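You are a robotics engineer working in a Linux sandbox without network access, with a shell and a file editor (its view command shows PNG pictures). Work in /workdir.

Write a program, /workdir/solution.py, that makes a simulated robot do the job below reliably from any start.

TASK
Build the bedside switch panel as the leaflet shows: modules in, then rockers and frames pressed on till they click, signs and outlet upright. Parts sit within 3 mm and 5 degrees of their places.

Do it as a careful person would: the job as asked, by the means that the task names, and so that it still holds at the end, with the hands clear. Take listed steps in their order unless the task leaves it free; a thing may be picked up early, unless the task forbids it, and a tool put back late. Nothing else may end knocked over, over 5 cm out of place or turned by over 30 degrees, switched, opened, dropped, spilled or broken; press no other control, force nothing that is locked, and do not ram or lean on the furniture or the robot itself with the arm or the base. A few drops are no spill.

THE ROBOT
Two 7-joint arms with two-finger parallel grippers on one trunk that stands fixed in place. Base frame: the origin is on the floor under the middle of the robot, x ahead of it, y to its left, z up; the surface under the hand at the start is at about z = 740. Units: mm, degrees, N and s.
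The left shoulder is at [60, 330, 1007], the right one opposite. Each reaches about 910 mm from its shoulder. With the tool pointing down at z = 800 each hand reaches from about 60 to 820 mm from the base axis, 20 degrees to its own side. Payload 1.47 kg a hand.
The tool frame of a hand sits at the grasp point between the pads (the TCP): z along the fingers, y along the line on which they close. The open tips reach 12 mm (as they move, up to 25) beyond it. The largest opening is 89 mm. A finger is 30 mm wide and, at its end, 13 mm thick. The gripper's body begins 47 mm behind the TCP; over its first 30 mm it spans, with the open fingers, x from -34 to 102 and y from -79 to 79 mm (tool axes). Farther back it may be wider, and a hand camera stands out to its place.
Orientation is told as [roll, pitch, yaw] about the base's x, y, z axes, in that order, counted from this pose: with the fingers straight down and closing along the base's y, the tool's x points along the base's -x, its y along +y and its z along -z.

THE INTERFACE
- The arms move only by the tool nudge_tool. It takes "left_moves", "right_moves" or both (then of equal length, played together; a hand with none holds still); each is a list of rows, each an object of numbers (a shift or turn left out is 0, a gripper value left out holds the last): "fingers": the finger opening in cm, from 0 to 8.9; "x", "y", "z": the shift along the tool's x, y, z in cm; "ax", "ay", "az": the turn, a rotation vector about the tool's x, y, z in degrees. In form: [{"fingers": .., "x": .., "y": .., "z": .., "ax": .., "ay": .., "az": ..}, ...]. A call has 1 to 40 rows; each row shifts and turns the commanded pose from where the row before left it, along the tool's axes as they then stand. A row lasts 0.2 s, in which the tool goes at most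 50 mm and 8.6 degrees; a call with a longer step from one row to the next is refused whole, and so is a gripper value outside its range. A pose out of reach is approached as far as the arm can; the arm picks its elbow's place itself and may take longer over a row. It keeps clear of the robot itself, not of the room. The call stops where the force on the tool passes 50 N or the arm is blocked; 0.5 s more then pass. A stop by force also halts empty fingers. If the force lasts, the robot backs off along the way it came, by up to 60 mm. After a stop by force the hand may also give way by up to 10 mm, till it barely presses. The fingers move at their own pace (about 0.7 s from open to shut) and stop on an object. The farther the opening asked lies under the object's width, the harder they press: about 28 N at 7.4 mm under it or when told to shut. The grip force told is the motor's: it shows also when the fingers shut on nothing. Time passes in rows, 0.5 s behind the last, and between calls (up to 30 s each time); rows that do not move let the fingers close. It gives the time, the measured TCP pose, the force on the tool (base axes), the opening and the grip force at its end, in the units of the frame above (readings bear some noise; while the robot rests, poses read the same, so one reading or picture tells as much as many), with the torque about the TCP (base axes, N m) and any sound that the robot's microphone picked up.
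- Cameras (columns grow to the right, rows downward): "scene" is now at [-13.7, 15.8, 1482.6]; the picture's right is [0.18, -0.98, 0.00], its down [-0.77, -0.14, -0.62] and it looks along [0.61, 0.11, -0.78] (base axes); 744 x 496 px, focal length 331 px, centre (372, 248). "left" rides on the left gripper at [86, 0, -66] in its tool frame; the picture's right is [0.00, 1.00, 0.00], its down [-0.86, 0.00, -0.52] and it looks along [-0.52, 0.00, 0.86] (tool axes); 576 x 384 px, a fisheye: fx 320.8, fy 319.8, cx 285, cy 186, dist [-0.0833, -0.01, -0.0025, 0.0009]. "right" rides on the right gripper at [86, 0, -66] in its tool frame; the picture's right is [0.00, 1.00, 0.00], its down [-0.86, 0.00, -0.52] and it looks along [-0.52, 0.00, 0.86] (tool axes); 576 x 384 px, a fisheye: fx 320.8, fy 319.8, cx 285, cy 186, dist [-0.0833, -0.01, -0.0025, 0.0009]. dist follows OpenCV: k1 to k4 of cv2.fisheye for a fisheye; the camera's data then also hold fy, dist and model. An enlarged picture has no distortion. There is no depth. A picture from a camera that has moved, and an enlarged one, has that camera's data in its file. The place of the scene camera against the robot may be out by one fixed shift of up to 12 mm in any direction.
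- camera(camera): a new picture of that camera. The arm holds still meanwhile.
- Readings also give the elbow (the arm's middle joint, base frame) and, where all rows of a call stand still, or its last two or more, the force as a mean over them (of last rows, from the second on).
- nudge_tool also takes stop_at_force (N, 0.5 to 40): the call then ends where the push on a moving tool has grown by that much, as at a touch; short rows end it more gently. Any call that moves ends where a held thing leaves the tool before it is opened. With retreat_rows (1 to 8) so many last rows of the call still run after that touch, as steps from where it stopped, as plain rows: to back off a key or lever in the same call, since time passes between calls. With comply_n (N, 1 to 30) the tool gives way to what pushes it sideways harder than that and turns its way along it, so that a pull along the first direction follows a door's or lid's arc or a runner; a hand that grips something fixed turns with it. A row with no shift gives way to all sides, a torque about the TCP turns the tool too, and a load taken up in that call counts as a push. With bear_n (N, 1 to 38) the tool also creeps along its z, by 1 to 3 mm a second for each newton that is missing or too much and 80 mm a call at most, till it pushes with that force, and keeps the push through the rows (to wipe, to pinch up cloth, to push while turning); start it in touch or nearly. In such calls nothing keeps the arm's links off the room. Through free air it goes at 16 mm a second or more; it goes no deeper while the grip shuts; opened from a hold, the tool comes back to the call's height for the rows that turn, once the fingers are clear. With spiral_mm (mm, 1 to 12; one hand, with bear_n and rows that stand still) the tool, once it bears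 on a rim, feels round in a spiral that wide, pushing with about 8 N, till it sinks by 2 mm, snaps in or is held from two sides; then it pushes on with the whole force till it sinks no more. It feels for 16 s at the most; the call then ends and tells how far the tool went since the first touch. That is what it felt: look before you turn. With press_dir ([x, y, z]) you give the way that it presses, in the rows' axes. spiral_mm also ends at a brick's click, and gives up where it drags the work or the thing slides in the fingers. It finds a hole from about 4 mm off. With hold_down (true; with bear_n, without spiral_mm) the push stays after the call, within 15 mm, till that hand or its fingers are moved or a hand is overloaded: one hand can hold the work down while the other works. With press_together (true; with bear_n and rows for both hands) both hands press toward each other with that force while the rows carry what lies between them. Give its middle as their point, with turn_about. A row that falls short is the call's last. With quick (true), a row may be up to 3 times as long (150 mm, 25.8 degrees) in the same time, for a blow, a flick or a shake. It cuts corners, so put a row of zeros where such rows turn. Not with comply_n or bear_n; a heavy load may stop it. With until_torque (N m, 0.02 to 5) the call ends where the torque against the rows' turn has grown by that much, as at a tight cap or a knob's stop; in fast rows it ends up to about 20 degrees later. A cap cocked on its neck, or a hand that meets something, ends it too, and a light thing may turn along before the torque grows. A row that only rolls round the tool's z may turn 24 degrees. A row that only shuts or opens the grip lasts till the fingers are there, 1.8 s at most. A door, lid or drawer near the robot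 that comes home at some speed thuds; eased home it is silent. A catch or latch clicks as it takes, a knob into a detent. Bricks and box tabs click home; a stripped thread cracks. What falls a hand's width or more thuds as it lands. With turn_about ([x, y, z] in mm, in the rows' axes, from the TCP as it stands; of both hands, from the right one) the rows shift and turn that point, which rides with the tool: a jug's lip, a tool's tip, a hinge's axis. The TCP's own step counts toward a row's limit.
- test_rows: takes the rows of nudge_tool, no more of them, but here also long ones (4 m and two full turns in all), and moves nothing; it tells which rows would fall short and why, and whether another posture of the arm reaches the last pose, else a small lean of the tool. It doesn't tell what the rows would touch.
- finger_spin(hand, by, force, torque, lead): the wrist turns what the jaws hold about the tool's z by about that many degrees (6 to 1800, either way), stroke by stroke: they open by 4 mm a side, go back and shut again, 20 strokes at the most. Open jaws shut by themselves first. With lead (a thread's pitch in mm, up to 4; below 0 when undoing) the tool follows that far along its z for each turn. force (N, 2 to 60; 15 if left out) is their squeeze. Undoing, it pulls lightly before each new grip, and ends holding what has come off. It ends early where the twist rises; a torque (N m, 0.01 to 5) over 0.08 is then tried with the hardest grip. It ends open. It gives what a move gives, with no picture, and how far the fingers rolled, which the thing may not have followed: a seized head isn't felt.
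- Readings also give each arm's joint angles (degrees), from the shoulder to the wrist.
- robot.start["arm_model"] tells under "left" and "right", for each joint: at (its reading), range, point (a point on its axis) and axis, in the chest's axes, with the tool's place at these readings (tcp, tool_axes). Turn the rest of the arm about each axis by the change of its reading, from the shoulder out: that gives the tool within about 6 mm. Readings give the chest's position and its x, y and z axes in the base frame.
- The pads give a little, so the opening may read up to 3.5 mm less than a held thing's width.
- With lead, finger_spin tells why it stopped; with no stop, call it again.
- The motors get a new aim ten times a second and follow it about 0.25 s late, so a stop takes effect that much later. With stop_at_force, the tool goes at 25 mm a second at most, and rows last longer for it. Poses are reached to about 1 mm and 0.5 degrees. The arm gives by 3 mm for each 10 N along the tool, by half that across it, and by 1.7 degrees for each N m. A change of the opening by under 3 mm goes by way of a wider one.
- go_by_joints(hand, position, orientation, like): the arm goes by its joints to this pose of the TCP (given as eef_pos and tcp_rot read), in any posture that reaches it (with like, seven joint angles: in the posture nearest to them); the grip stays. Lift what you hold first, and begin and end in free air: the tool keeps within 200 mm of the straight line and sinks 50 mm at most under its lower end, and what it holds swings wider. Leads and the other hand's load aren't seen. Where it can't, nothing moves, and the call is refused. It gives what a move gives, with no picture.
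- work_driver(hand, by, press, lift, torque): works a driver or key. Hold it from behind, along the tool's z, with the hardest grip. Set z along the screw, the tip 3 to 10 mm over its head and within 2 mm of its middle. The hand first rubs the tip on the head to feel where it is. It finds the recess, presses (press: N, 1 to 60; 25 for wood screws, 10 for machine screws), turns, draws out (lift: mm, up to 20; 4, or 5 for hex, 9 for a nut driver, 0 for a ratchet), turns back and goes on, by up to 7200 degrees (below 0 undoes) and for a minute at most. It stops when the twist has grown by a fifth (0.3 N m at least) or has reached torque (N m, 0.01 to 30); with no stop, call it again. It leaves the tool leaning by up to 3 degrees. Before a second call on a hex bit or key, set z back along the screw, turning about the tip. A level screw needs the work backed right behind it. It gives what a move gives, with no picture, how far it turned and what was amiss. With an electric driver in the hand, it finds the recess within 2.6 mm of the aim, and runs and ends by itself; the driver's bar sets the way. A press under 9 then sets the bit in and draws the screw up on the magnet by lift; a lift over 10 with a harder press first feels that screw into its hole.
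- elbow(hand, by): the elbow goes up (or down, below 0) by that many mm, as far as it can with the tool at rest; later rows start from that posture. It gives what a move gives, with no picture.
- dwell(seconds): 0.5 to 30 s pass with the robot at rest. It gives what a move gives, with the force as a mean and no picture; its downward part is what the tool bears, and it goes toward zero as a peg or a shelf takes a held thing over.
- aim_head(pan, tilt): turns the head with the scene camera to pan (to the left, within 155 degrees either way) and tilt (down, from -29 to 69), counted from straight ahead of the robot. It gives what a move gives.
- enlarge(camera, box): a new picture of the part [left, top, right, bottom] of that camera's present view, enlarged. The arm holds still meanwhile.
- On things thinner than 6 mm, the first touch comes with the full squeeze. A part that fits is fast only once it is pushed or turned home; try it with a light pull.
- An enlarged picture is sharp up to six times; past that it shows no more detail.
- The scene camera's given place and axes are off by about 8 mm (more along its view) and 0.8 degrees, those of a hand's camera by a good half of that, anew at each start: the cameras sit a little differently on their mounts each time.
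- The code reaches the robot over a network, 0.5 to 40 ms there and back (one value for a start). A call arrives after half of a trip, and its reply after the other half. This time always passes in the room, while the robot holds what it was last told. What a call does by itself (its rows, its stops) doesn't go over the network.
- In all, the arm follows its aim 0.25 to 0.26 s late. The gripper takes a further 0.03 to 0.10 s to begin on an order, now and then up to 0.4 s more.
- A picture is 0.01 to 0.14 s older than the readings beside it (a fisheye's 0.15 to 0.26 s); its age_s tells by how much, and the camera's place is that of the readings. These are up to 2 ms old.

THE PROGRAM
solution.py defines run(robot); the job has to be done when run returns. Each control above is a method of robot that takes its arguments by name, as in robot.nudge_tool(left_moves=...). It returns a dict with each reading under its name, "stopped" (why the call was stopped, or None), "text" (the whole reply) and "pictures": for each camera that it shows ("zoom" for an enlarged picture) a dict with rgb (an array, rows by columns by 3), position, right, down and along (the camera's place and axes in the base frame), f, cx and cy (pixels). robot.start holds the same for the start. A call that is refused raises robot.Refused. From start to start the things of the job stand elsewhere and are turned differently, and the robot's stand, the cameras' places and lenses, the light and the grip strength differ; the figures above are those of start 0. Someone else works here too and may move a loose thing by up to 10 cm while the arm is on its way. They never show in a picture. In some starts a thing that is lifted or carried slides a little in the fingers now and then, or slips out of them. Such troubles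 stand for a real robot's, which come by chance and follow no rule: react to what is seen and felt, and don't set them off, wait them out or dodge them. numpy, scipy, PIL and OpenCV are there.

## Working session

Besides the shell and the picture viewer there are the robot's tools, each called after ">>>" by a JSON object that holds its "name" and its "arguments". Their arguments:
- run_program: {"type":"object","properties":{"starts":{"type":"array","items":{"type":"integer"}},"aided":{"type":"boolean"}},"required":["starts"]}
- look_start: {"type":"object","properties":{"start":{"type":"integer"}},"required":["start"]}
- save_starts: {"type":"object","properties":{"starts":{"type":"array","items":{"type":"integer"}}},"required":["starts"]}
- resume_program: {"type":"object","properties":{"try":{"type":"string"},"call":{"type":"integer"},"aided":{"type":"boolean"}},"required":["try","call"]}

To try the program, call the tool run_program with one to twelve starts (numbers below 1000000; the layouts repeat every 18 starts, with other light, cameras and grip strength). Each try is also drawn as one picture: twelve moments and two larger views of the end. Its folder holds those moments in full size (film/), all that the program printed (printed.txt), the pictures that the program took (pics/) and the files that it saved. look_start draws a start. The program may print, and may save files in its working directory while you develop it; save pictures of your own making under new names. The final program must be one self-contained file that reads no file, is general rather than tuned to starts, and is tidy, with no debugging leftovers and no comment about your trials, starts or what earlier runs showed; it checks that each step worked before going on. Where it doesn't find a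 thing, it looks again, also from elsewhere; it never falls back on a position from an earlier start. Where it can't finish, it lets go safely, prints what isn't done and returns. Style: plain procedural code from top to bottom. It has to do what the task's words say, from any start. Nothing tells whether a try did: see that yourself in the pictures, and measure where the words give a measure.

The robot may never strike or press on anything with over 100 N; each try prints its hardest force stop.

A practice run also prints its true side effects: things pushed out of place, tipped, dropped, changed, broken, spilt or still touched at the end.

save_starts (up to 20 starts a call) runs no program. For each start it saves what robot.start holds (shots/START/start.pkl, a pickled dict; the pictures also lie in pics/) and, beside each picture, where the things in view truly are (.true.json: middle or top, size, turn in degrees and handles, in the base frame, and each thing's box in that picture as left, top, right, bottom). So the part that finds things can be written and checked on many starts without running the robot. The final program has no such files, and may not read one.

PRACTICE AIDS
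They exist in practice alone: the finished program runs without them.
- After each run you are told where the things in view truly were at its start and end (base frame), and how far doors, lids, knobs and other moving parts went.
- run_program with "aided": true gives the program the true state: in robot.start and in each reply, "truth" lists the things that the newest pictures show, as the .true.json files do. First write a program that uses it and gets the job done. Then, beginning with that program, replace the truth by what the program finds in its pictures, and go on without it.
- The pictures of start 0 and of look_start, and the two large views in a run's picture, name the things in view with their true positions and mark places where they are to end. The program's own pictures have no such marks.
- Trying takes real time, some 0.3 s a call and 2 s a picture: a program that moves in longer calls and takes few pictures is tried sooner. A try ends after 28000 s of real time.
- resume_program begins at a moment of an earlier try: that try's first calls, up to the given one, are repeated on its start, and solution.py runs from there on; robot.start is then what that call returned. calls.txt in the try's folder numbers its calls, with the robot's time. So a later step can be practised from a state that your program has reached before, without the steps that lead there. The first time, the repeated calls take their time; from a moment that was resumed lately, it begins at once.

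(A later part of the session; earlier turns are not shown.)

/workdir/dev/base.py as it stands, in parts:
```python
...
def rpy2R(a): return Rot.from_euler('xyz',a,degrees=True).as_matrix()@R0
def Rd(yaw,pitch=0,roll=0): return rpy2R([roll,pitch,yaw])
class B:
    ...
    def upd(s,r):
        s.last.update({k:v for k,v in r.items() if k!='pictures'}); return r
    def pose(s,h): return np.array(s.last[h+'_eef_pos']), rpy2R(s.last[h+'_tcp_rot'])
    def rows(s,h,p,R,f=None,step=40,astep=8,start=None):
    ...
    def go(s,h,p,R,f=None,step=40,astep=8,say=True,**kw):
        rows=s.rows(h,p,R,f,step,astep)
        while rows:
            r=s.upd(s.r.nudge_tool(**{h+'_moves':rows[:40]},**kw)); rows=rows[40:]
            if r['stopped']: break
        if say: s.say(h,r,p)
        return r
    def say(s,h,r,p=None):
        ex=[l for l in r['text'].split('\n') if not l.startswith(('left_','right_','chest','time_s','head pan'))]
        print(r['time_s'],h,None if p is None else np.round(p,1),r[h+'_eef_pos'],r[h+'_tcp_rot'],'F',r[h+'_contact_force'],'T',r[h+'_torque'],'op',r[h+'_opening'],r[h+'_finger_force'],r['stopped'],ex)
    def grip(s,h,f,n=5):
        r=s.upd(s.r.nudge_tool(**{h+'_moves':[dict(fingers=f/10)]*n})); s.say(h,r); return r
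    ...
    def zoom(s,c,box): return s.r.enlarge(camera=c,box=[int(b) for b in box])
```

View /workdir/pics/m.png

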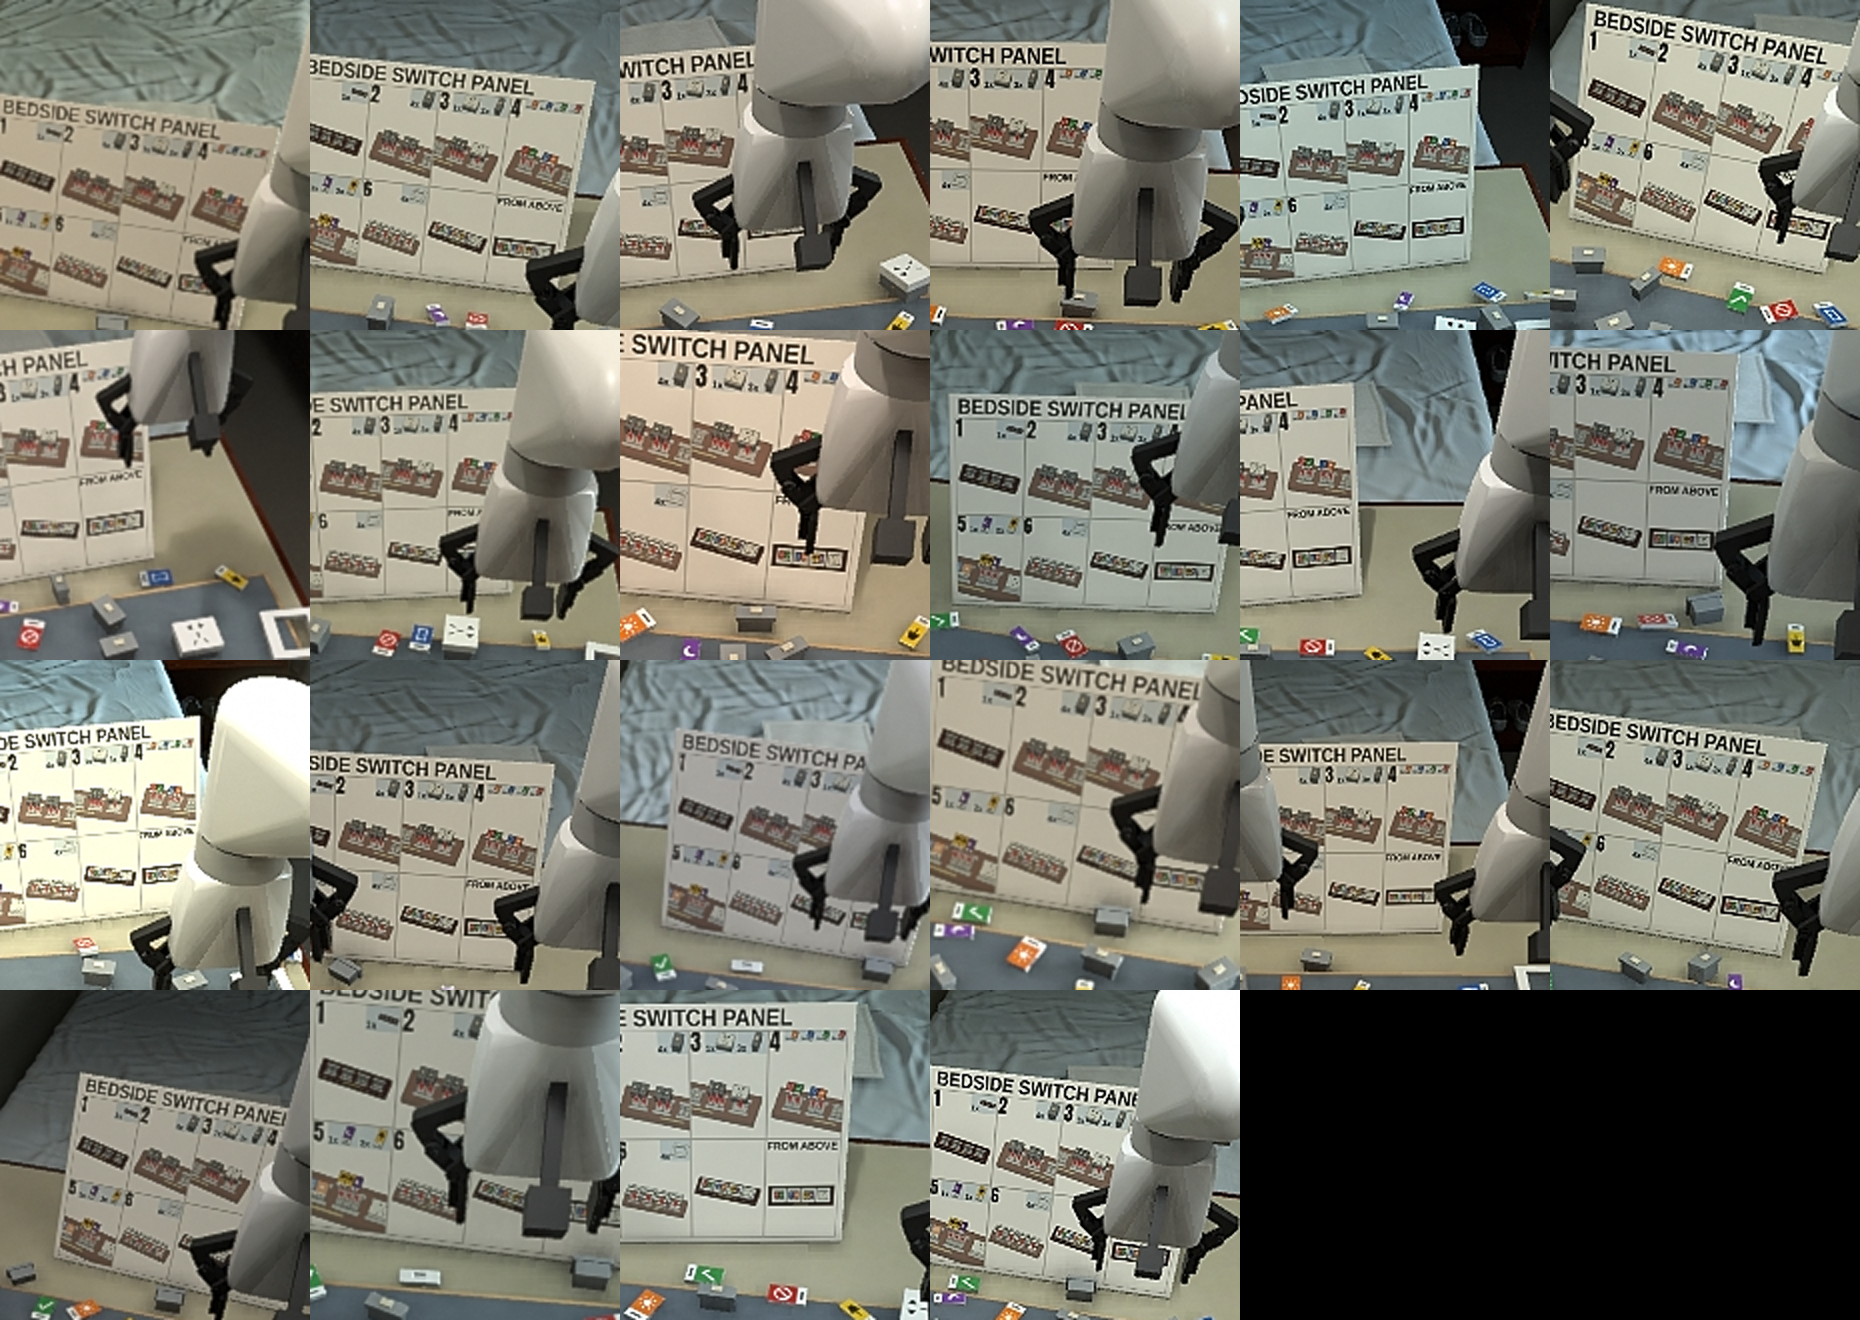

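```bash
cd /workdir; cat >> dev/base.py <<'EOF'
    def settle(s,h,p,R,f=None,**kw):
        s.go(h,p,R,f,say=False,**kw)
        r=s.upd(s.r.dwell(seconds=1.0))
        r=s.go(h,p,R,f,say=False)
        r=s.upd(s.r.dwell(seconds=0.5)); s.say(h,r,p)
        return r
    def shot(s,h,pt,span):
        p,R=s.pose(h)
        c=s.r.start['pictures'][h]
        R_s=rpy2R(s.r.start[h+'_tcp_rot']); 
        A=R@R_s.T@np.array([c['right'],c['down'],c['along']]).T
        o=p+R@np.array([86,0,-66.])
        v=A.T@(np.array(pt)-o); th=np.arccos(v[2]/np.linalg.norm(v)); k=c['dist']
        thd=th*(1+k[0]*th**2+k[1]*th**4); u=v[:2]/max(1e-9,np.linalg.norm(v[:2]))*thd*c['f']+[c['cx'],c['cy']]
        u[0]=np.clip(u[0],span/2,576-span/2);u[1]=np.clip(u[1],span/2,384-span/2)
        r=s.zoom(h,[u[0]-span/2,u[1]-span/2,u[0]+span/2,u[1]+span/2])
        z=r['pictures']['zoom']; z=dict(z,hand=h,tcp=p,R=R,joints=s.last[h+'_joint angles'])
        s.log.append(z); return z
    def save(s): pickle.dump(s.log,open('log.pkl','wb'))
def lookpose(pt,yaw,pitch,dist,ang=20):
    """tool pose so that pt is seen ang degrees off the tool's z from the camera"""
    R=Rd(yaw)@Rot.from_euler('y',pitch,degrees=True).as_matrix()
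    a=np.radians(ang); d=np.array([-np.sin(a),0,np.cos(a)])
    return np.array(pt)-R@(np.array([86,0,-66.])+d*dist),R
EOF
cat > solution.py <<'EOF'
import sys,os,time
sys.path.insert(0,'/workdir/dev')
from base import *
def run(robot):
    b=B(robot); t0=time.time()
    b.go('left',[350,500,1000],Rd(0))
    for i in range(3): b.say('left',b.upd(robot.dwell(seconds=0.5)))
    b.go('left',[300,520,1000],Rd(-40))
    for i in range(3): b.say('left',b.upd(robot.dwell(seconds=0.5)))
    print('t',time.time()-t0)
    for h,pt in (('right',[432,30,778]),('left',[432,150,778])):
        sg=1 if h=='right' else -1
        for yaw,pitch,d in ((0,0,200),(-45*sg,0,200),(-90*sg,0,200),(-90*sg,20,170),(-135*sg,-10,200),(-180*sg,0,200),(-180*sg,15,170),(-225*sg,0,200),(-270*sg,0,200)):
            p,R=lookpose(pt,yaw,pitch,d,25)
            b.settle(h,p,R); print(b.last[h+'_joint angles'],b.last[h+'_elbow'])
            t=time.time(); b.shot(h,pt,260); print('t pic',time.time()-t)
        b.go(h,[350,-450*sg,1000],Rd(-270*sg))
    b.save()
    print('t',time.time()-t0)
    print(robot.test_rows(left_moves=[dict(x=100.,z=10.)]))
    print(robot.go_by_joints(hand='left',position=[300,550,1000],orientation=[0,0,-90])['text'])
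EOF
```

```text
(no output)
```

>>> {"name": "run_program", "arguments": {"starts": [0]}}

```text
start 0: the program ran to its end; ended at 107 s after 102 calls; force stops 0; side effects: none; picture: runs/006_start0/film.png
truly, at the start (base frame, mm): wide switch module middle [550.0, 354.0, 767.0], turned 79.0 degrees; wide switch module middle [548.0, -15.0, 767.0], turned -90.0 degrees; wide switch module middle [685.0, 423.0, 763.0], turned 149.0 degrees; wide switch module middle [706.0, 84.0, 755.0], turned -178.0 degrees; narrow switch module middle [706.0, 346.0, 749.0], turned 37.0 degrees; narrow switch module middle [530.0, 120.0, 767.0], turned -90.0 degrees; narrow switch module middle [445.0, 557.0, 752.0], turned 100.0 degrees; outlet module middle [548.0, -93.0, 768.0], turned -90.0 degrees; wide rocker middle [668.0, -156.0, 754.0], turned -98.0 degrees; wide rocker middle [628.0, 280.0, 754.0], turned -90.0 degrees; wide rocker middle [660.0, -102.0, 754.0], turned -109.0 degrees; wide rocker middle [642.0, 216.0, 754.0], turned -135.0 degrees; narrow rocker middle [620.0, 397.0, 754.0], turned 164.0 degrees; narrow rocker middle [618.0, 144.0, 754.0], turned -124.0 degrees; narrow rocker middle [543.0, 72.0, 754.0], turned 127.0 degrees; cover frame middle [425.0, 425.0, 756.0], turned -90.0 degrees
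truly, at the end (base frame, mm): wide switch module middle [550.0, 354.0, 767.0], turned 79.0 degrees; wide switch module middle [548.0, -15.0, 767.0], turned -90.0 degrees; wide switch module middle [685.0, 423.0, 763.0], turned 149.0 degrees; wide switch module middle [706.0, 84.0, 755.0], turned -178.0 degrees; narrow switch module middle [706.0, 346.0, 749.0], turned 37.0 degrees; narrow switch module middle [530.0, 120.0, 767.0], turned -90.0 degrees; narrow switch module middle [445.0, 557.0, 752.0], turned 100.0 degrees; outlet module middle [548.0, -93.0, 768.0], turned -90.0 degrees; wide rocker middle [668.0, -156.0, 754.0], turned -98.0 degrees; wide rocker middle [628.0, 280.0, 754.0], turned -90.0 degrees; wide rocker middle [660.0, -102.0, 754.0], turned -109.0 degrees; wide rocker middle [642.0, 216.0, 754.0], turned -135.0 degrees; narrow rocker middle [620.0, 397.0, 754.0], turned 164.0 degrees; narrow rocker middle [618.0, 144.0, 754.0], turned -124.0 degrees; narrow rocker middle [543.0, 72.0, 754.0], turned 127.0 degrees; cover frame middle [425.0, 425.0, 756.0], turned -90.0 degrees
 -115.3, 54.7, 127.8, 91.2, 132.5, 175.3] [110.8, 53.9, 908.5]
t pic 1.58949613571167
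82.2 left [445.1 136.9 891.8] [432.2, 156.2, 893.3] [0.0, 0.1, 26.4] F [-0.3, 0.0, -0.8] T [-0.03, 0.03, -0.01] op 88.7 0.0 None []
[-91.5, -115.1, 54.6, 127.9, 90.9, 132.5, 175.4] [109.8, 52.7, 908.3]
t pic 1.9743742942810059
86.2 left [430.5 150.  893.3] [431.7, 158.6, 893.5] [0.2, 0.6, 26.9] F [0.6, 1.2, -0.1] T [0.0, 0.02, 0.0] op 88.7 0.0 None []
[-92.4, -115.4, 54.2, 127.7, 90.8, 133.4, 175.3] [114.7, 53.8, 907.4]
t pic 1.7091660499572754
90.1 left [395.5 150.  859.4] [431.5, 160.6, 894.5] [0.2, 0.6, 27.4] F [-0.1, 0.7, 0.1] T [0.01, 0.01, -0.05] op 88.7 0.0 None []
[-92.5, -115.2, 54.1, 127.9, 90.5, 133.4, 175.4] [115.6, 52.5, 911.9]
t pic 1.604846477508545
98.1 left [431.  149.  893.3] [430.9, 149.1, 893.0] [0.0, 0.0, -135.0] F [0.1, 0.7, 0.2] T [-0.02, -0.03, 0.01] op 88.7 0.0 None []
[-75.5, -86.5, 70.2, 128.6, 74.7, 103.0, 18.5] [35.2, 37.2, 1041.8]
t pic 1.6701219081878662
103.0 left [432.  148.5 893.3] [432.1, 149.4, 893.4] [-0.2, -0.2, -89.8] F [0.1, 0.7, 0.7] T [0.0, 0.0, -0.02] op 88.7 0.1 None []
[-77.3, -89.9, 68.9, 128.1, 76.6, 106.6, 62.8] [44.1, 33.3, 1026.5]
t pic 1.7129316329956055
105.5 left [ 350  450 1000] [349.1, 449.2, 1000.0] [-0.1, 0.0, -89.9] F [-0.3, 0.5, -0.7] T [-0.03, -0.02, -0.02] op 88.7 0.0 None ["left joints allow a turn about the tool's z of: [320.0, -190.0]"]
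t 112.24861550331116
{'stopped': None, 'text': 'left hand would fall short: row 1 (row 1: the arm is stretched; short by 488.0 mm and 0.0 degrees; no clear posture reaches the last pose from here)', 'left hand would fall short': 'row 1 (row 1: the arm is stretched; short by 488.0 mm and 0.0 degrees; no clear posture reaches the last pose from here)', 'pictures': {}}
time_s: 106.7
left_eef_pos: [299.9, 550.0, 1000.1]
left_tcp_rot: [-0.1, 0.0, -89.8]
left_contact_force: [0.2, 0.4, 0.1]
left_torque: [-0.02, -0.01, 0.01]
left_opening: 88.7
left_finger_force: 0.0
left_joint angles: [-113.8, -55.8, 50.5, 135.8, 39.6, 88.0, 8.9]
left_elbow: [185.8, 139.4, 1201.8]
right_eef_pos: [349.4, -447.5, 996.3]
right_tcp_rot: [-0.2, -0.1, 90.1]
right_contact_force: [-0.9, 0.5, -0.3]
right_torque: [-0.01, 0.04, 0.0]
right_opening: 88.6
right_finger_force: 0.1
right_joint angles: [31.1, -45.8, -41.0, 140.0, -28.5, 79.1, 95.7]
right_elbow: [-77.8, -454.0, 1240.3]
chest position: [-0.1, 0.0, 1006.9]
chest axes: [[1.0, 0.0001, 0.0], [-0.0001, 1.0, 0.0], [0.0, 0.0, 1.0]]
head pan, tilt: [10.1, 51.4]
```

```bash
cd /workdir; cut -c1-260 runs/005_start0/printed.txt | grep -v "^t pic"| sed 's/joints allow a turn about the tool.s z of//'; grep "^t pic" runs/005_start0/printed.txt | head -3
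```

```text
cut: runs/005_start0/printed.txt: No such file or directory
grep: runs/005_start0/printed.txt: No such file or directory
```

```bash
cd /workdir; cut -c1-260 runs/006_start0/printed.txt | grep -v "^t pic"| sed 's/joints allow a turn about the tool.s z of//' | head -36
```

```text
1.9 left [ 350  500 1000] [348.7, 501.2, 998.7] [-0.1, 0.0, 0.0] F [0.3, 0.6, -0.2] T [0.02, 0.01, -0.02] op 88.7 0.1 None ["left : [360.0, -100.0]"]
2.9 left None [349.2, 500.9, 999.0] [0.0, 0.0, 0.0] F [-0.8, 0.4, 0.4] T [0.01, 0.01, 0.02] op 88.7 0.1 None []
3.9 left None [349.2, 500.9, 998.9] [0.0, 0.0, 0.0] F [-0.2, 0.9, 0.3] T [0.02, -0.03, 0.01] op 88.7 0.0 None []
5.0 left None [349.2, 500.9, 998.9] [0.0, 0.0, 0.0] F [-0.6, 0.3, 0.1] T [0.03, 0.02, -0.01] op 88.7 0.1 None []
6.5 left [ 300  520 1000] [300.2, 520.1, 998.9] [0.0, -0.3, -40.1] F [-0.7, -0.3, -0.3] T [0.01, 0.0, -0.03] op 88.7 0.0 None ["left : [360.0, -150.0]"]
7.5 left None [300.0, 520.1, 1000.0] [0.1, -0.3, -39.9] F [-0.3, 1.0, 0.6] T [0.04, 0.0, -0.01] op 88.7 0.0 None []
8.5 left None [300.0, 520.1, 999.9] [0.0, -0.3, -39.9] F [0.2, -0.5, 1.2] T [-0.01, 0.03, -0.02] op 88.7 0.1 None []
9.5 left None [300.0, 520.1, 999.9] [0.0, -0.3, -39.9] F [0.2, 0.3, -0.1] T [0.0, -0.01, -0.03] op 88.7 0.1 None []
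t 7.559042692184448
15.7 right [433.5  30.  893.3] [432.4, 31.5, 893.9] [0.0, 0.0, 0.0] F [-0.2, -0.1, 0.9] T [0.0, 0.0, -0.04] op 88.6 0.0 None []
[33.6, 14.0, 11.3, 112.3, -3.4, 54.1, -133.4] [155.1, -254.1, 1278.9]
20.6 right [433.   29.  893.3] [433.4, 28.9, 893.0] [0.0, 0.0, -44.7] F [-0.8, -0.5, -0.1] T [0.02, -0.02, 0.01] op 88.6 0.0 None []
[36.9, 13.6, 7.4, 112.7, -2.1, 53.8, -89.9] [150.9, -252.9, 1281.3]
25.6 right [432.   28.5 893.3] [431.4, 28.7, 893.1] [0.0, 0.1, -90.1] F [0.4, -0.8, 0.6] T [-0.03, 0.0, 0.02] op 88.6 0.0 None []
[40.6, 13.3, 3.6, 113.0, -0.9, 53.7, -45.3] [146.2, -251.1, 1280.7]
29.9 right [432.  -13.4 855.9] [431.2, -13.8, 855.2] [0.3, 20.2, -90.1] F [0.5, -0.2, -0.1] T [0.01, 0.02, -0.03] op 88.6 0.0 None []
[30.0, 6.6, 6.5, 133.1, 30.2, 31.4, -78.2] [131.6, -281.6, 1289.5]
35.1 right [445.1  43.1 891.8] [445.7, 43.2, 891.9] [-0.3, -9.8, -134.9] F [0.1, -1.1, 0.2] T [0.01, -0.01, -0.02] op 88.6 0.0 None []
[46.8, 24.4, -3.4, 95.7, 1.6, 69.8, -2.1] [179.1, -207.3, 1251.5]
40.0 right [430.5  30.  893.3] [430.0, 29.2, 893.3] [-0.2, -0.1, 179.9] F [-0.9, -0.3, -0.4] T [0.03, 0.02, 0.01] op 88.6 0.0 None []
[52.0, 13.3, -8.4, 113.1, 2.7, 53.7, 42.3] [136.8, -242.7, 1277.8]
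44.4 right [395.5  30.  859.4] [396.8, 30.8, 859.1] [0.0, 15.0, -179.8] F [-0.8, 0.3, 0.5] T [0.01, 0.02, 0.01] op 88.6 0.0 None []
[59.7, 7.7, -9.7, 130.1, -18.4, 33.9, 64.6] [114.3, -260.9, 1291.9]
49.3 right [431.   31.  893.3] [430.9, 30.6, 893.2] [-0.2, -0.2, 134.8] F [0.0, 0.0, 0.1] T [0.0, -0.04, -0.01] op 88.6 0.1 None []
[54.8, 13.6, -11.4, 112.9, 3.6, 53.6, 86.8] [136.1, -239.2, 1280.6]
54.2 right [432.   31.5 893.3] [431.9, 31.8, 893.3] [0.2, 0.2, 90.1] F [-0.1, -0.4, 0.4] T [-0.01, 0.0, 0.03] op 88.6 0.0 None []
[58.6, 14.4, -15.5, 112.0, 4.6, 54.5, 130.8] [135.8, -229.9, 1278.9]
58.1 right [ 350 -450 1000] [349.4, -448.0, 996.2] [-0.2, -0.1, 90.0] F [0.3, 0.0, 0.4] T [0.0, 0.01, -0.01] op 88.6 0.1 None ["right : [190.0, -320.0]"]
65.6 left [433.5 150.  893.3] [431.9, 148.7, 892.8] [-0.2, -0.4, -0.1] F [-0.3, -0.5, 0.9] T [0.01, 0.02, 0.0] op 88.7 0.1 None []
[-65.1, -53.0, 78.6, 131.4, 54.9, 73.5, 164.7] [12.0, 100.2, 1193.5]
70.3 left [433.  151.  893.3] [432.7, 154.3, 892.4] [0.0, 0.1, 25.9] F [-0.1, -1.0, -0.2] T [0.0, 0.02, 0.0] op 88.7 0.0 None []
[-91.4, -115.3, 54.7, 127.8, 91.2, 132.5, 175.3] [110.8, 53.9, 908.5]
74.3 left [432.  151.5 893.3] [432.7, 154.3, 892.4] [0.0, 0.1, 25.9] F [-0.6, 0.1, 1.5] T [0.0, 0.01, -0.03] op 88.7 0.1 None []
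[-91.4, -115.3, 54.7, 127.8, 91.2, 132.5, 175.3] [110.8, 53.9, 908.5]
78.2 left [432.  193.4 855.9] [432.7, 154.3, 892.3] [0.0, 0.1, 25.9] F [-0.8, -1.0, 0.4] T [0.04, -0.01, -0.03] op 88.7 0.0 None []
[-91.4, -115.3, 54.7, 127.8, 91.2, 132.5, 175.3] [110.8, 53.9, 908.5]
```

View /workdir/runs/006_start0/film.png

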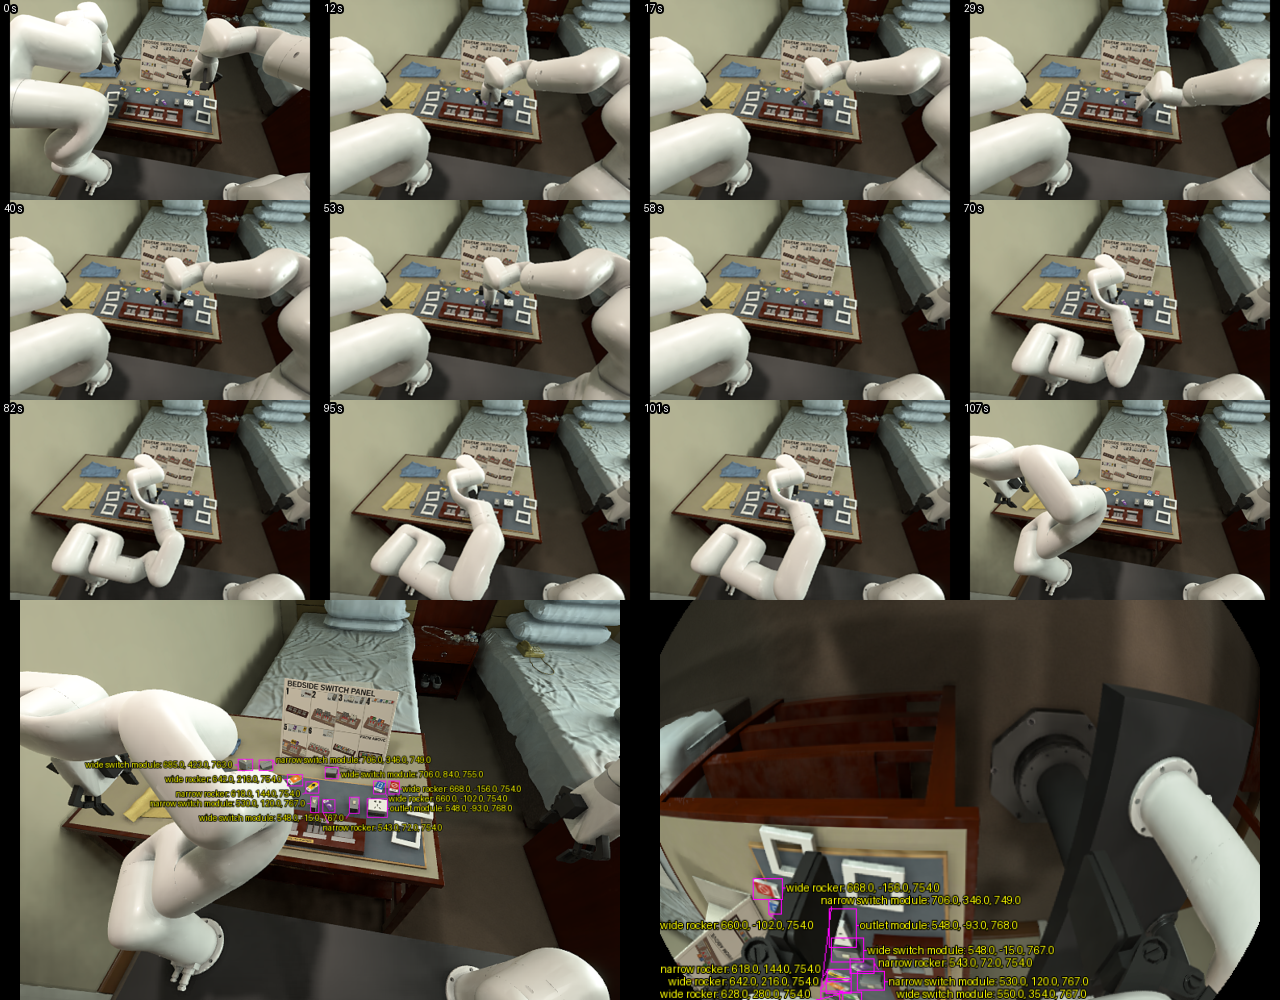

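```bash
cd /workdir; cat > dev/rect.py <<'EOF'
import numpy as np,cv2,pickle
def proj(z,P):
    A=np.array([z['right'],z['down'],z['along']]); v=(P-z['position'])@A.T
    return v[...,:2]/v[...,2:]*z['f']+[z['cx'],z['cy']]
def rect(z,x0,x1,y0,y1,zz,s):
    X,Y=np.meshgrid(np.arange(x1,x0,-1/s),np.arange(y1,y0,-1/s),indexing='ij')
    u=proj(z,np.stack([X,Y,X*0+zz],-1)).astype(np.float32)-.5
    return cv2.remap(z['rgb'],u[...,0],u[...,1],cv2.INTER_LINEAR)
EOF
python3 - <<'EOF'
import sys; sys.path.insert(0,'dev')
from rect import *
L=pickle.load(open('runs/006_start0/log.pkl','rb'))
ims=[rect(L[i],350,520,-120,320,778,3) for i in (0,5,9)]
cv2.imwrite('pics/m.png',np.vstack(ims)[...,::-1])
for z in L[:3]: print(z['f'],z['cx'],z['cy'],z['position'],z['tcp'])
EOF
```

```text
572.5 295.7 373.7 [346.5  31.4 958.7] [432.4  31.5 893.9]
570.5 287.8 378.2 [372.5  89.5 958. ] [433.4  28.9 893. ]
571.5 285.2 375.9 [432.2 114.8 958.3] [431.4  28.7 893.1]
```

View /workdir/pics/m.png

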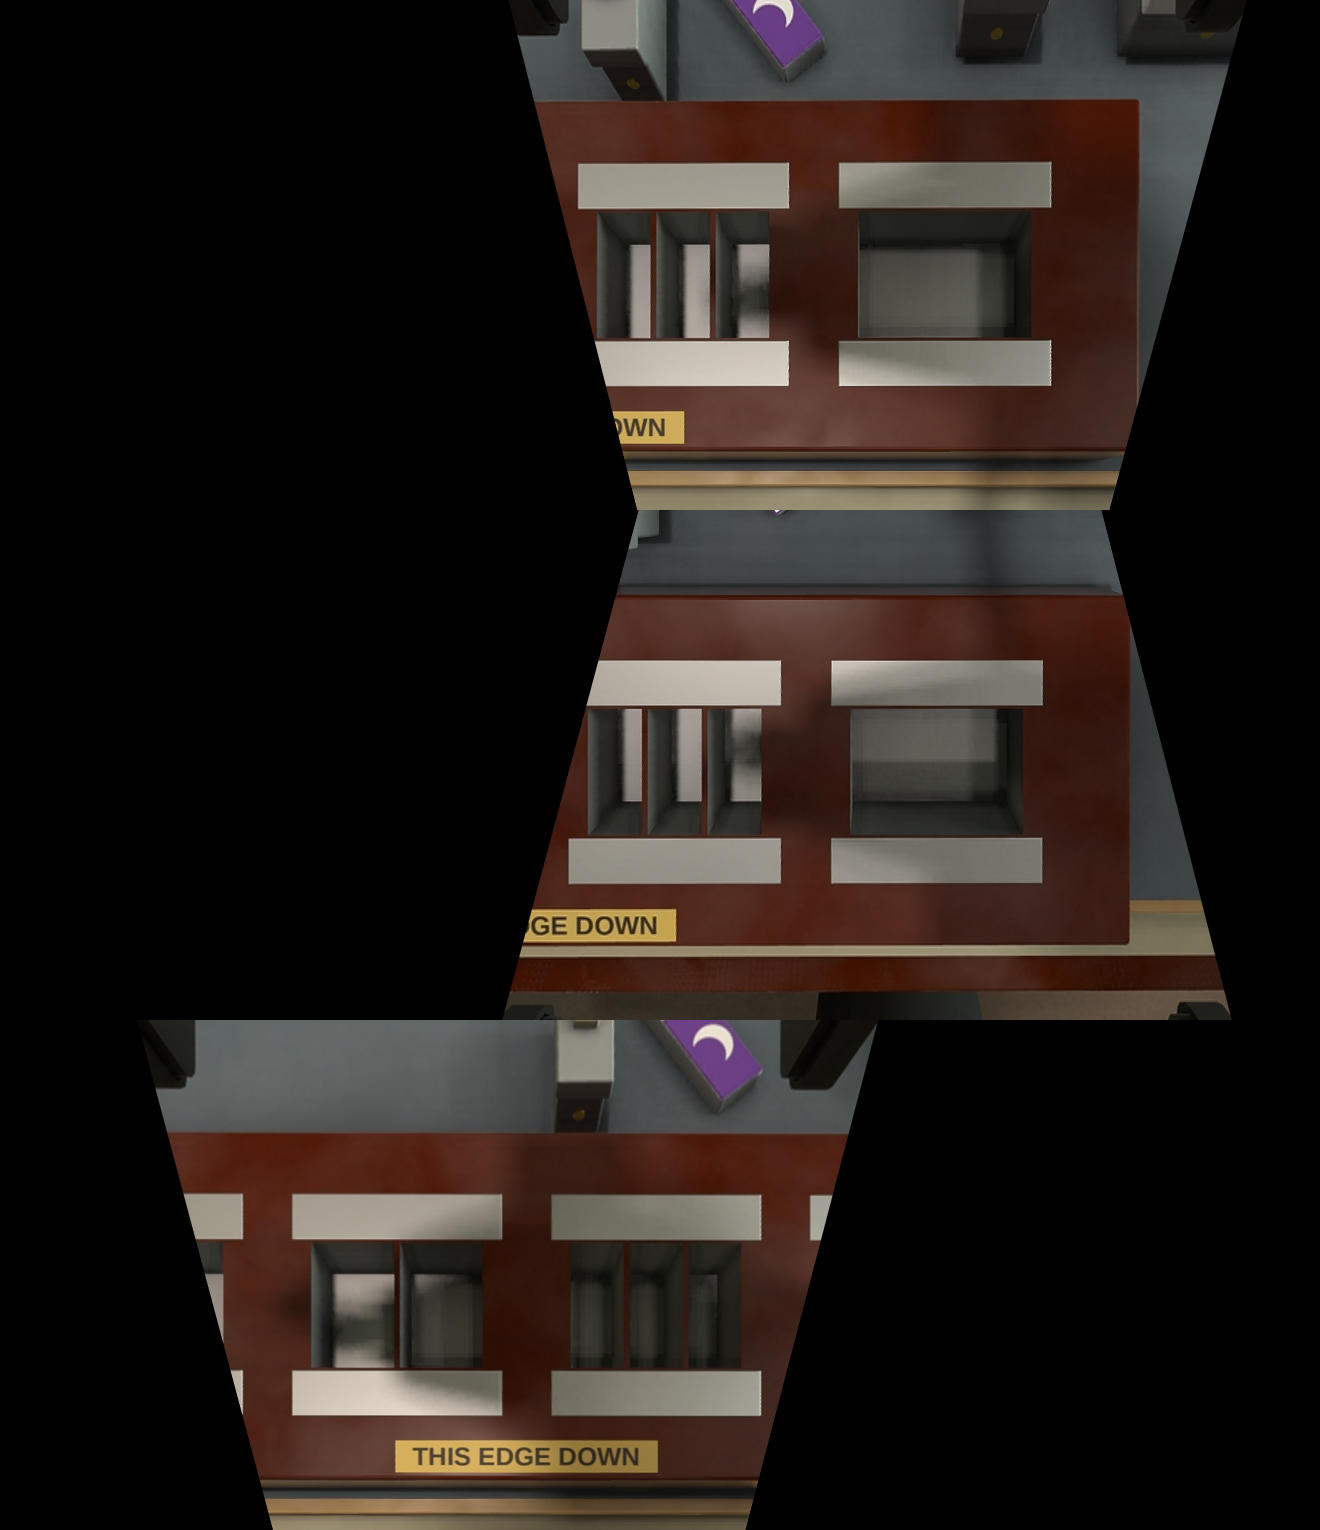

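```bash
cd /workdir; cat > dev/cal0.py <<'EOF'
import sys; sys.path.insert(0,'dev')
from rect import *
from scipy.spatial.transform import Rotation as Rot
from scipy.optimize import least_squares
L=pickle.load(open(sys.argv[1],'rb'))
def model(d):
    pitch,hl,a,b=d; P=[];T=[]
    for k in range(4):
        c=(k-1.5)*pitch
        for s in (1,-1):
            for t in np.linspace(-.9,.9,15):
                P+= [(c+t*hl,s*a,0),(c+t*hl,s*b,0)]; T+=[(1,0,0)]*2
            for t in np.linspace(.2,.8,5):
                P+= [(c+hl,s*(a+t*(b-a)),0),(c-hl,s*(a+t*(b-a)),0)]; T+=[(0,1,0)]*2
    P=np.array(P);T=np.array(T,float)
    N=np.zeros_like(P)
    for i,p in enumerate(P):
        c=(np.round(p[0]/pitch+1.5)-1.5)*pitch
        if T[i,0]: N[i,1]=np.sign(np.sign(p[1])*(a+b)/2-p[1])
        else: N[i,0]=np.sign(c-p[0])
    return P,T,N
def pr(z,x,P):
    A=np.array([z['right'],z['down'],z['along']]).T
    U,_,V=np.linalg.svd(A);A=U@V
    o=x[4:10] if z['hand']=='right' else x[10:16]
    t=z['position']+A@o[:3]; A=A@Rot.from_rotvec(o[3:],degrees=True).as_matrix()
    W=P@Rot.from_euler('z',x[3],degrees=True).as_matrix().T+x[:3]
    v=(W-t)@A
    return v[:,:2]/v[:,2:]*z['f']+[z['cx'],z['cy']]
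x=np.r_[430,136,778,-90,np.zeros(12),86.7,35,22,37]
for rad in (14,10,6,4,3,3):
    obs=[]
    P,T,N=model(x[16:])
    for z in L:
        u=pr(z,x,P); t=pr(z,x,P+T)-u; t/=np.linalg.norm(t,axis=1)[:,None]; n=t[:,::-1]*[1,-1]
        n*=np.sign(((pr(z,x,P+N)-u)*n).sum(1))[:,None]
        s=np.arange(-rad,rad+.1,.5)
        g=cv2.GaussianBlur(z['rgb'][...,1].astype(np.float32),(0,0),.7)
        q=(u[:,None]+s[None,:,None]*n[:,None]-.5).astype(np.float32)
        pf=cv2.remap(g,q[...,0],q[...,1],cv2.INTER_CUBIC)
        d=np.gradient(pf,axis=1)*2; k=np.clip(d.argmax(1),1,len(s)-2); i=np.arange(len(k))
        off=s[k]+.5*.5*(d[i,k-1]-d[i,k+1])/(d[i,k-1]-2*d[i,k]+d[i,k+1]-1e-9)
        ok=(d[i,k]>6)&(u>rad+2).all(1)&(u<574-rad).all(1)&(abs(off)<rad)
        obs.append((ok,u+off[:,None]*n,n))
    def res(x,cat=True):
        P,_,_=model(x[16:])
        r=[((pr(z,x,P)-q)*n).sum(1)[ok] for z,(ok,q,n) in zip(L,obs)]
        return np.concatenate(r+[x[4:16]*.01]) if cat else r
    x=least_squares(res,x,loss='cauchy',f_scale=rad/6).x
print(np.round(x,2))
for z,r,(ok,q,n) in zip(L,res(x,False),obs):
    g=abs(r)<2
    sh=np.linalg.lstsq(n[ok][g],r[g],rcond=None)[0]
    print(z['hand'],len(r),np.round(np.median(abs(r)),2),np.round(sh,2),np.round(np.median(abs(r-n[ok]@sh)),2))
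EOF
python3 dev/cal0.py runs/006_start0/log.pkl
```

```text
[ 4.3033e+02  1.3950e+02  7.7703e+02 -8.9770e+01 -1.1000e-01  1.6500e+00
 -2.1900e+00 -5.0000e-02  3.7000e-01 -8.0000e-02 -4.7700e+00  4.4800e+00
 -2.4100e+00 -1.1000e-01  0.0000e+00 -2.8000e-01  8.9050e+01  3.6070e+01
  2.2560e+01  3.7950e+01]
right 152 0.19 [ 0.27 -0.19] 0.14
right 146 0.28 [0.32 0.19] 0.17
right 142 0.23 [-0.21 -0.51] 0.16
right 134 0.27 [-0.1  -0.34] 0.26
right 146 0.14 [0.33 0.28] 0.15
right 152 0.3 [ 0.9  -0.26] 0.15
right 135 0.34 [1.05 0.13] 0.19
right 193 0.35 [-0.36  0.66] 0.1
right 182 0.32 [-0.37 -0.24] 0.12
left 181 0.2 [-0.01 -0.32] 0.14
left 198 0.15 [ 0.09 -0.2 ] 0.14
left 198 0.16 [ 0.09 -0.21] 0.15
left 198 0.15 [ 0.09 -0.21] 0.15
left 199 0.46 [0.12 0.59] 0.17
left 200 0.17 [-0.08  0.22] 0.16
left 201 0.4 [0.01 0.47] 0.16
left 219 0.32 [ 0.39 -0.11] 0.19
left 208 0.32 [-0.3   0.51] 0.11
```

```bash
cd /workdir; cat > solution.py <<'EOF'
import sys,os,time
sys.path.insert(0,'/workdir/dev')
from base import *
def run(robot):
    b=B(robot); h='right'
    def st(tag,r): print(tag,r['time_s'],r[h+'_eef_pos'],r[h+'_tcp_rot'],r[h+'_contact_force'],r[h+'_opening'],r['stopped'])
    def raw(rows,**kw): return b.upd(robot.nudge_tool(right_moves=rows,**kw))
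    b.go('left',[350,550,1000],Rd(-40))
    p=[560,-150,850];R=Rd(-90)
    b.go(h,p,R)
    for i in range(2): st('dwell',b.upd(robot.dwell(seconds=0.5)))
    for i in range(5): st('corr',raw(b.rows(h,p,R)+[{}]*2))
    for ax in 'xyz':
        for i in range(5): st(ax+'+0.3',raw([{ax:.03}]))
        for i in range(5): st(ax+'-0.3',raw([{ax:-.03}]))
    for i in range(4): st('az+0.2',raw([{'az':.2}]))
    for i in range(4): st('az-0.2',raw([{'az':-.2}]))
    for f in (0,20,50,88.9):
        b.go(h,[520,250-420,800],Rd(-90),f=f,say=False); b.grip(h,f)
        b.go(h,[500,-170,785],Rd(0),say=False)
        r=raw([dict(z=.1)]*40,stop_at_force=3); b.say(h,r)
        st('dw',b.upd(robot.dwell(seconds=0.5)))
        b.go(h,[500,-170,800],Rd(0),say=False)
EOF
sed -i 's/\[520,250-420,800\],Rd(-90)/[500,-170,830],Rd(0)/; s/\[500,-170,785\],Rd(0)/[610,-20,785],Rd(0)/; s/\[500,-170,800\],Rd(0)/[610,-20,830],Rd(0)/; s/\[500,-170,830\],Rd(0)/[610,-20,830],Rd(0)/' solution.py; tail -7 solution.py
```

```text
    for i in range(4): st('az-0.2',raw([{'az':-.2}]))
    for f in (0,20,50,88.9):
        b.go(h,[610,-20,830],Rd(0),f=f,say=False); b.grip(h,f)
        b.go(h,[610,-20,785],Rd(0),say=False)
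        r=raw([dict(z=.1)]*40,stop_at_force=3); b.say(h,r)
        st('dw',b.upd(robot.dwell(seconds=0.5)))
        b.go(h,[610,-20,830],Rd(0),say=False)
```

>>> {"name": "run_program", "arguments": {"starts": [0]}}

```text
start 0: the program ran to its end; ended at 79 s after 71 calls; force stops 0; side effects: none; picture: runs/007_start0/film.png
truly, at the start (base frame, mm): wide switch module middle [550.0, 354.0, 767.0], turned 79.0 degrees; wide switch module middle [548.0, -15.0, 767.0], turned -90.0 degrees; wide switch module middle [685.0, 423.0, 763.0], turned 149.0 degrees; wide switch module middle [706.0, 84.0, 755.0], turned -178.0 degrees; narrow switch module middle [706.0, 346.0, 749.0], turned 37.0 degrees; narrow switch module middle [530.0, 120.0, 767.0], turned -90.0 degrees; narrow switch module middle [445.0, 557.0, 752.0], turned 100.0 degrees; outlet module middle [548.0, -93.0, 768.0], turned -90.0 degrees; wide rocker middle [668.0, -156.0, 754.0], turned -98.0 degrees; wide rocker middle [628.0, 280.0, 754.0], turned -90.0 degrees; wide rocker middle [660.0, -102.0, 754.0], turned -109.0 degrees; wide rocker middle [642.0, 216.0, 754.0], turned -135.0 degrees; narrow rocker middle [620.0, 397.0, 754.0], turned 164.0 degrees; narrow rocker middle [618.0, 144.0, 754.0], turned -124.0 degrees; narrow rocker middle [543.0, 72.0, 754.0], turned 127.0 degrees; cover frame middle [425.0, 425.0, 756.0], turned -90.0 degrees
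truly, at the end (base frame, mm): wide switch module middle [550.0, 354.0, 767.0], turned 79.0 degrees; wide switch module middle [548.0, -15.0, 767.0], turned -90.0 degrees; wide switch module middle [685.0, 423.0, 763.0], turned 149.0 degrees; wide switch module middle [706.0, 84.0, 755.0], turned -178.0 degrees; narrow switch module middle [706.0, 346.0, 749.0], turned 37.0 degrees; narrow switch module middle [530.0, 120.0, 767.0], turned -90.0 degrees; narrow switch module middle [445.0, 557.0, 752.0], turned 100.0 degrees; outlet module middle [548.0, -93.0, 768.0], turned -90.0 degrees; wide rocker middle [668.0, -156.0, 754.0], turned -98.0 degrees; wide rocker middle [628.0, 280.0, 754.0], turned -90.0 degrees; wide rocker middle [660.0, -102.0, 754.0], turned -109.0 degrees; wide rocker middle [642.0, 216.0, 754.0], turned -135.0 degrees; narrow rocker middle [620.0, 397.0, 754.0], turned 164.0 degrees; narrow rocker middle [618.0, 144.0, 754.0], turned -124.0 degrees; narrow rocker middle [543.0, 72.0, 754.0], turned 127.0 degrees; cover frame middle [425.0, 425.0, 756.0], turned -90.0 degrees
t hand): the force on the tool changed by as much as was asked; the commanded pose now lies on the row's line, as far along as the tool got"]
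dw 49.3 [607.3, -21.5, 774.2] [0.1, 0.2, 0.3] [0.1, -0.2, 0.1] 0.0 None
52.4 right None [610.9, -20.4, 830.9] [0.2, -0.2, -0.2] F [-0.1, -0.4, 0.4] T [-0.01, 0.0, 0.03] op 19.7 0.0 None ["right joints allow a turn about the tool's z of: [350.0, -40.0]"]
56.9 right None [610.1, -20.2, 775.5] [-0.4, 0.2, 0.3] F [-0.3, 0.8, 0.0] T [-0.04, -0.01, -0.01] op 19.7 0.1 stopped in row 15 (right hand): the force on the tool changed by as much as was asked; the commanded pose now lies on the row's line, as far along as the tool got ["right joints allow a turn about the tool's z of: [350.0, -50.0]", "stopped in row 15 (right hand): the force on the tool changed by as much as was asked; the commanded pose now lies on the row's line, as far along as the tool got"]
dw 57.9 [610.2, -20.1, 775.5] [-0.4, 0.2, 0.3] [0.2, -0.8, -0.3] 19.7 None
61.0 right None [611.4, -20.4, 831.3] [0.1, 0.0, 0.3] F [-1.2, 0.6, 0.4] T [-0.02, 0.02, -0.01] op 50.2 0.1 None ["right joints allow a turn about the tool's z of: [350.0, -40.0]"]
65.5 right None [611.2, -19.5, 772.9] [0.0, 0.1, -0.1] F [0.0, -0.9, 0.5] T [-0.02, 0.02, 0.0] op 50.2 0.1 stopped in row 15 (right hand): the force on the tool changed by as much as was asked; the commanded pose now lies on the row's line, as far along as the tool got ["right joints allow a turn about the tool's z of: [350.0, -50.0]", "stopped in row 15 (right hand): the force on the tool changed by as much as was asked; the commanded pose now lies on the row's line, as far along as the tool got"]
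dw 66.5 [611.3, -19.5, 772.9] [0.0, 0.1, -0.1] [-1.3, -0.7, -0.1] 50.2 None
70.1 right None [611.6, -20.4, 829.8] [0.1, 0.1, -0.2] F [-0.3, -1.1, 0.1] T [0.02, 0.01, 0.01] op 89.1 0.1 None ["right joints allow a turn about the tool's z of: [350.0, -40.0]"]
76.7 right None [611.3, -19.8, 762.3] [-0.1, -0.3, 0.2] F [0.2, -0.5, 0.5] T [0.03, -0.02, 0.01] op 89.1 0.0 stopped in row 26 (right hand): the force on the tool changed by as much as was asked; the commanded pose now lies on the row's line, as far along as the tool got ["right joints allow a turn about the tool's z of: [350.0, -50.0]", "stopped in row 26 (right hand): the force on the tool changed by as much as was asked; the commanded pose now lies on the row's line, as far along as the tool got"]
dw 77.7 [611.2, -19.9, 762.4] [-0.2, -0.3, 0.2] [0.0, 0.0, 0.0] 89.1 None
```

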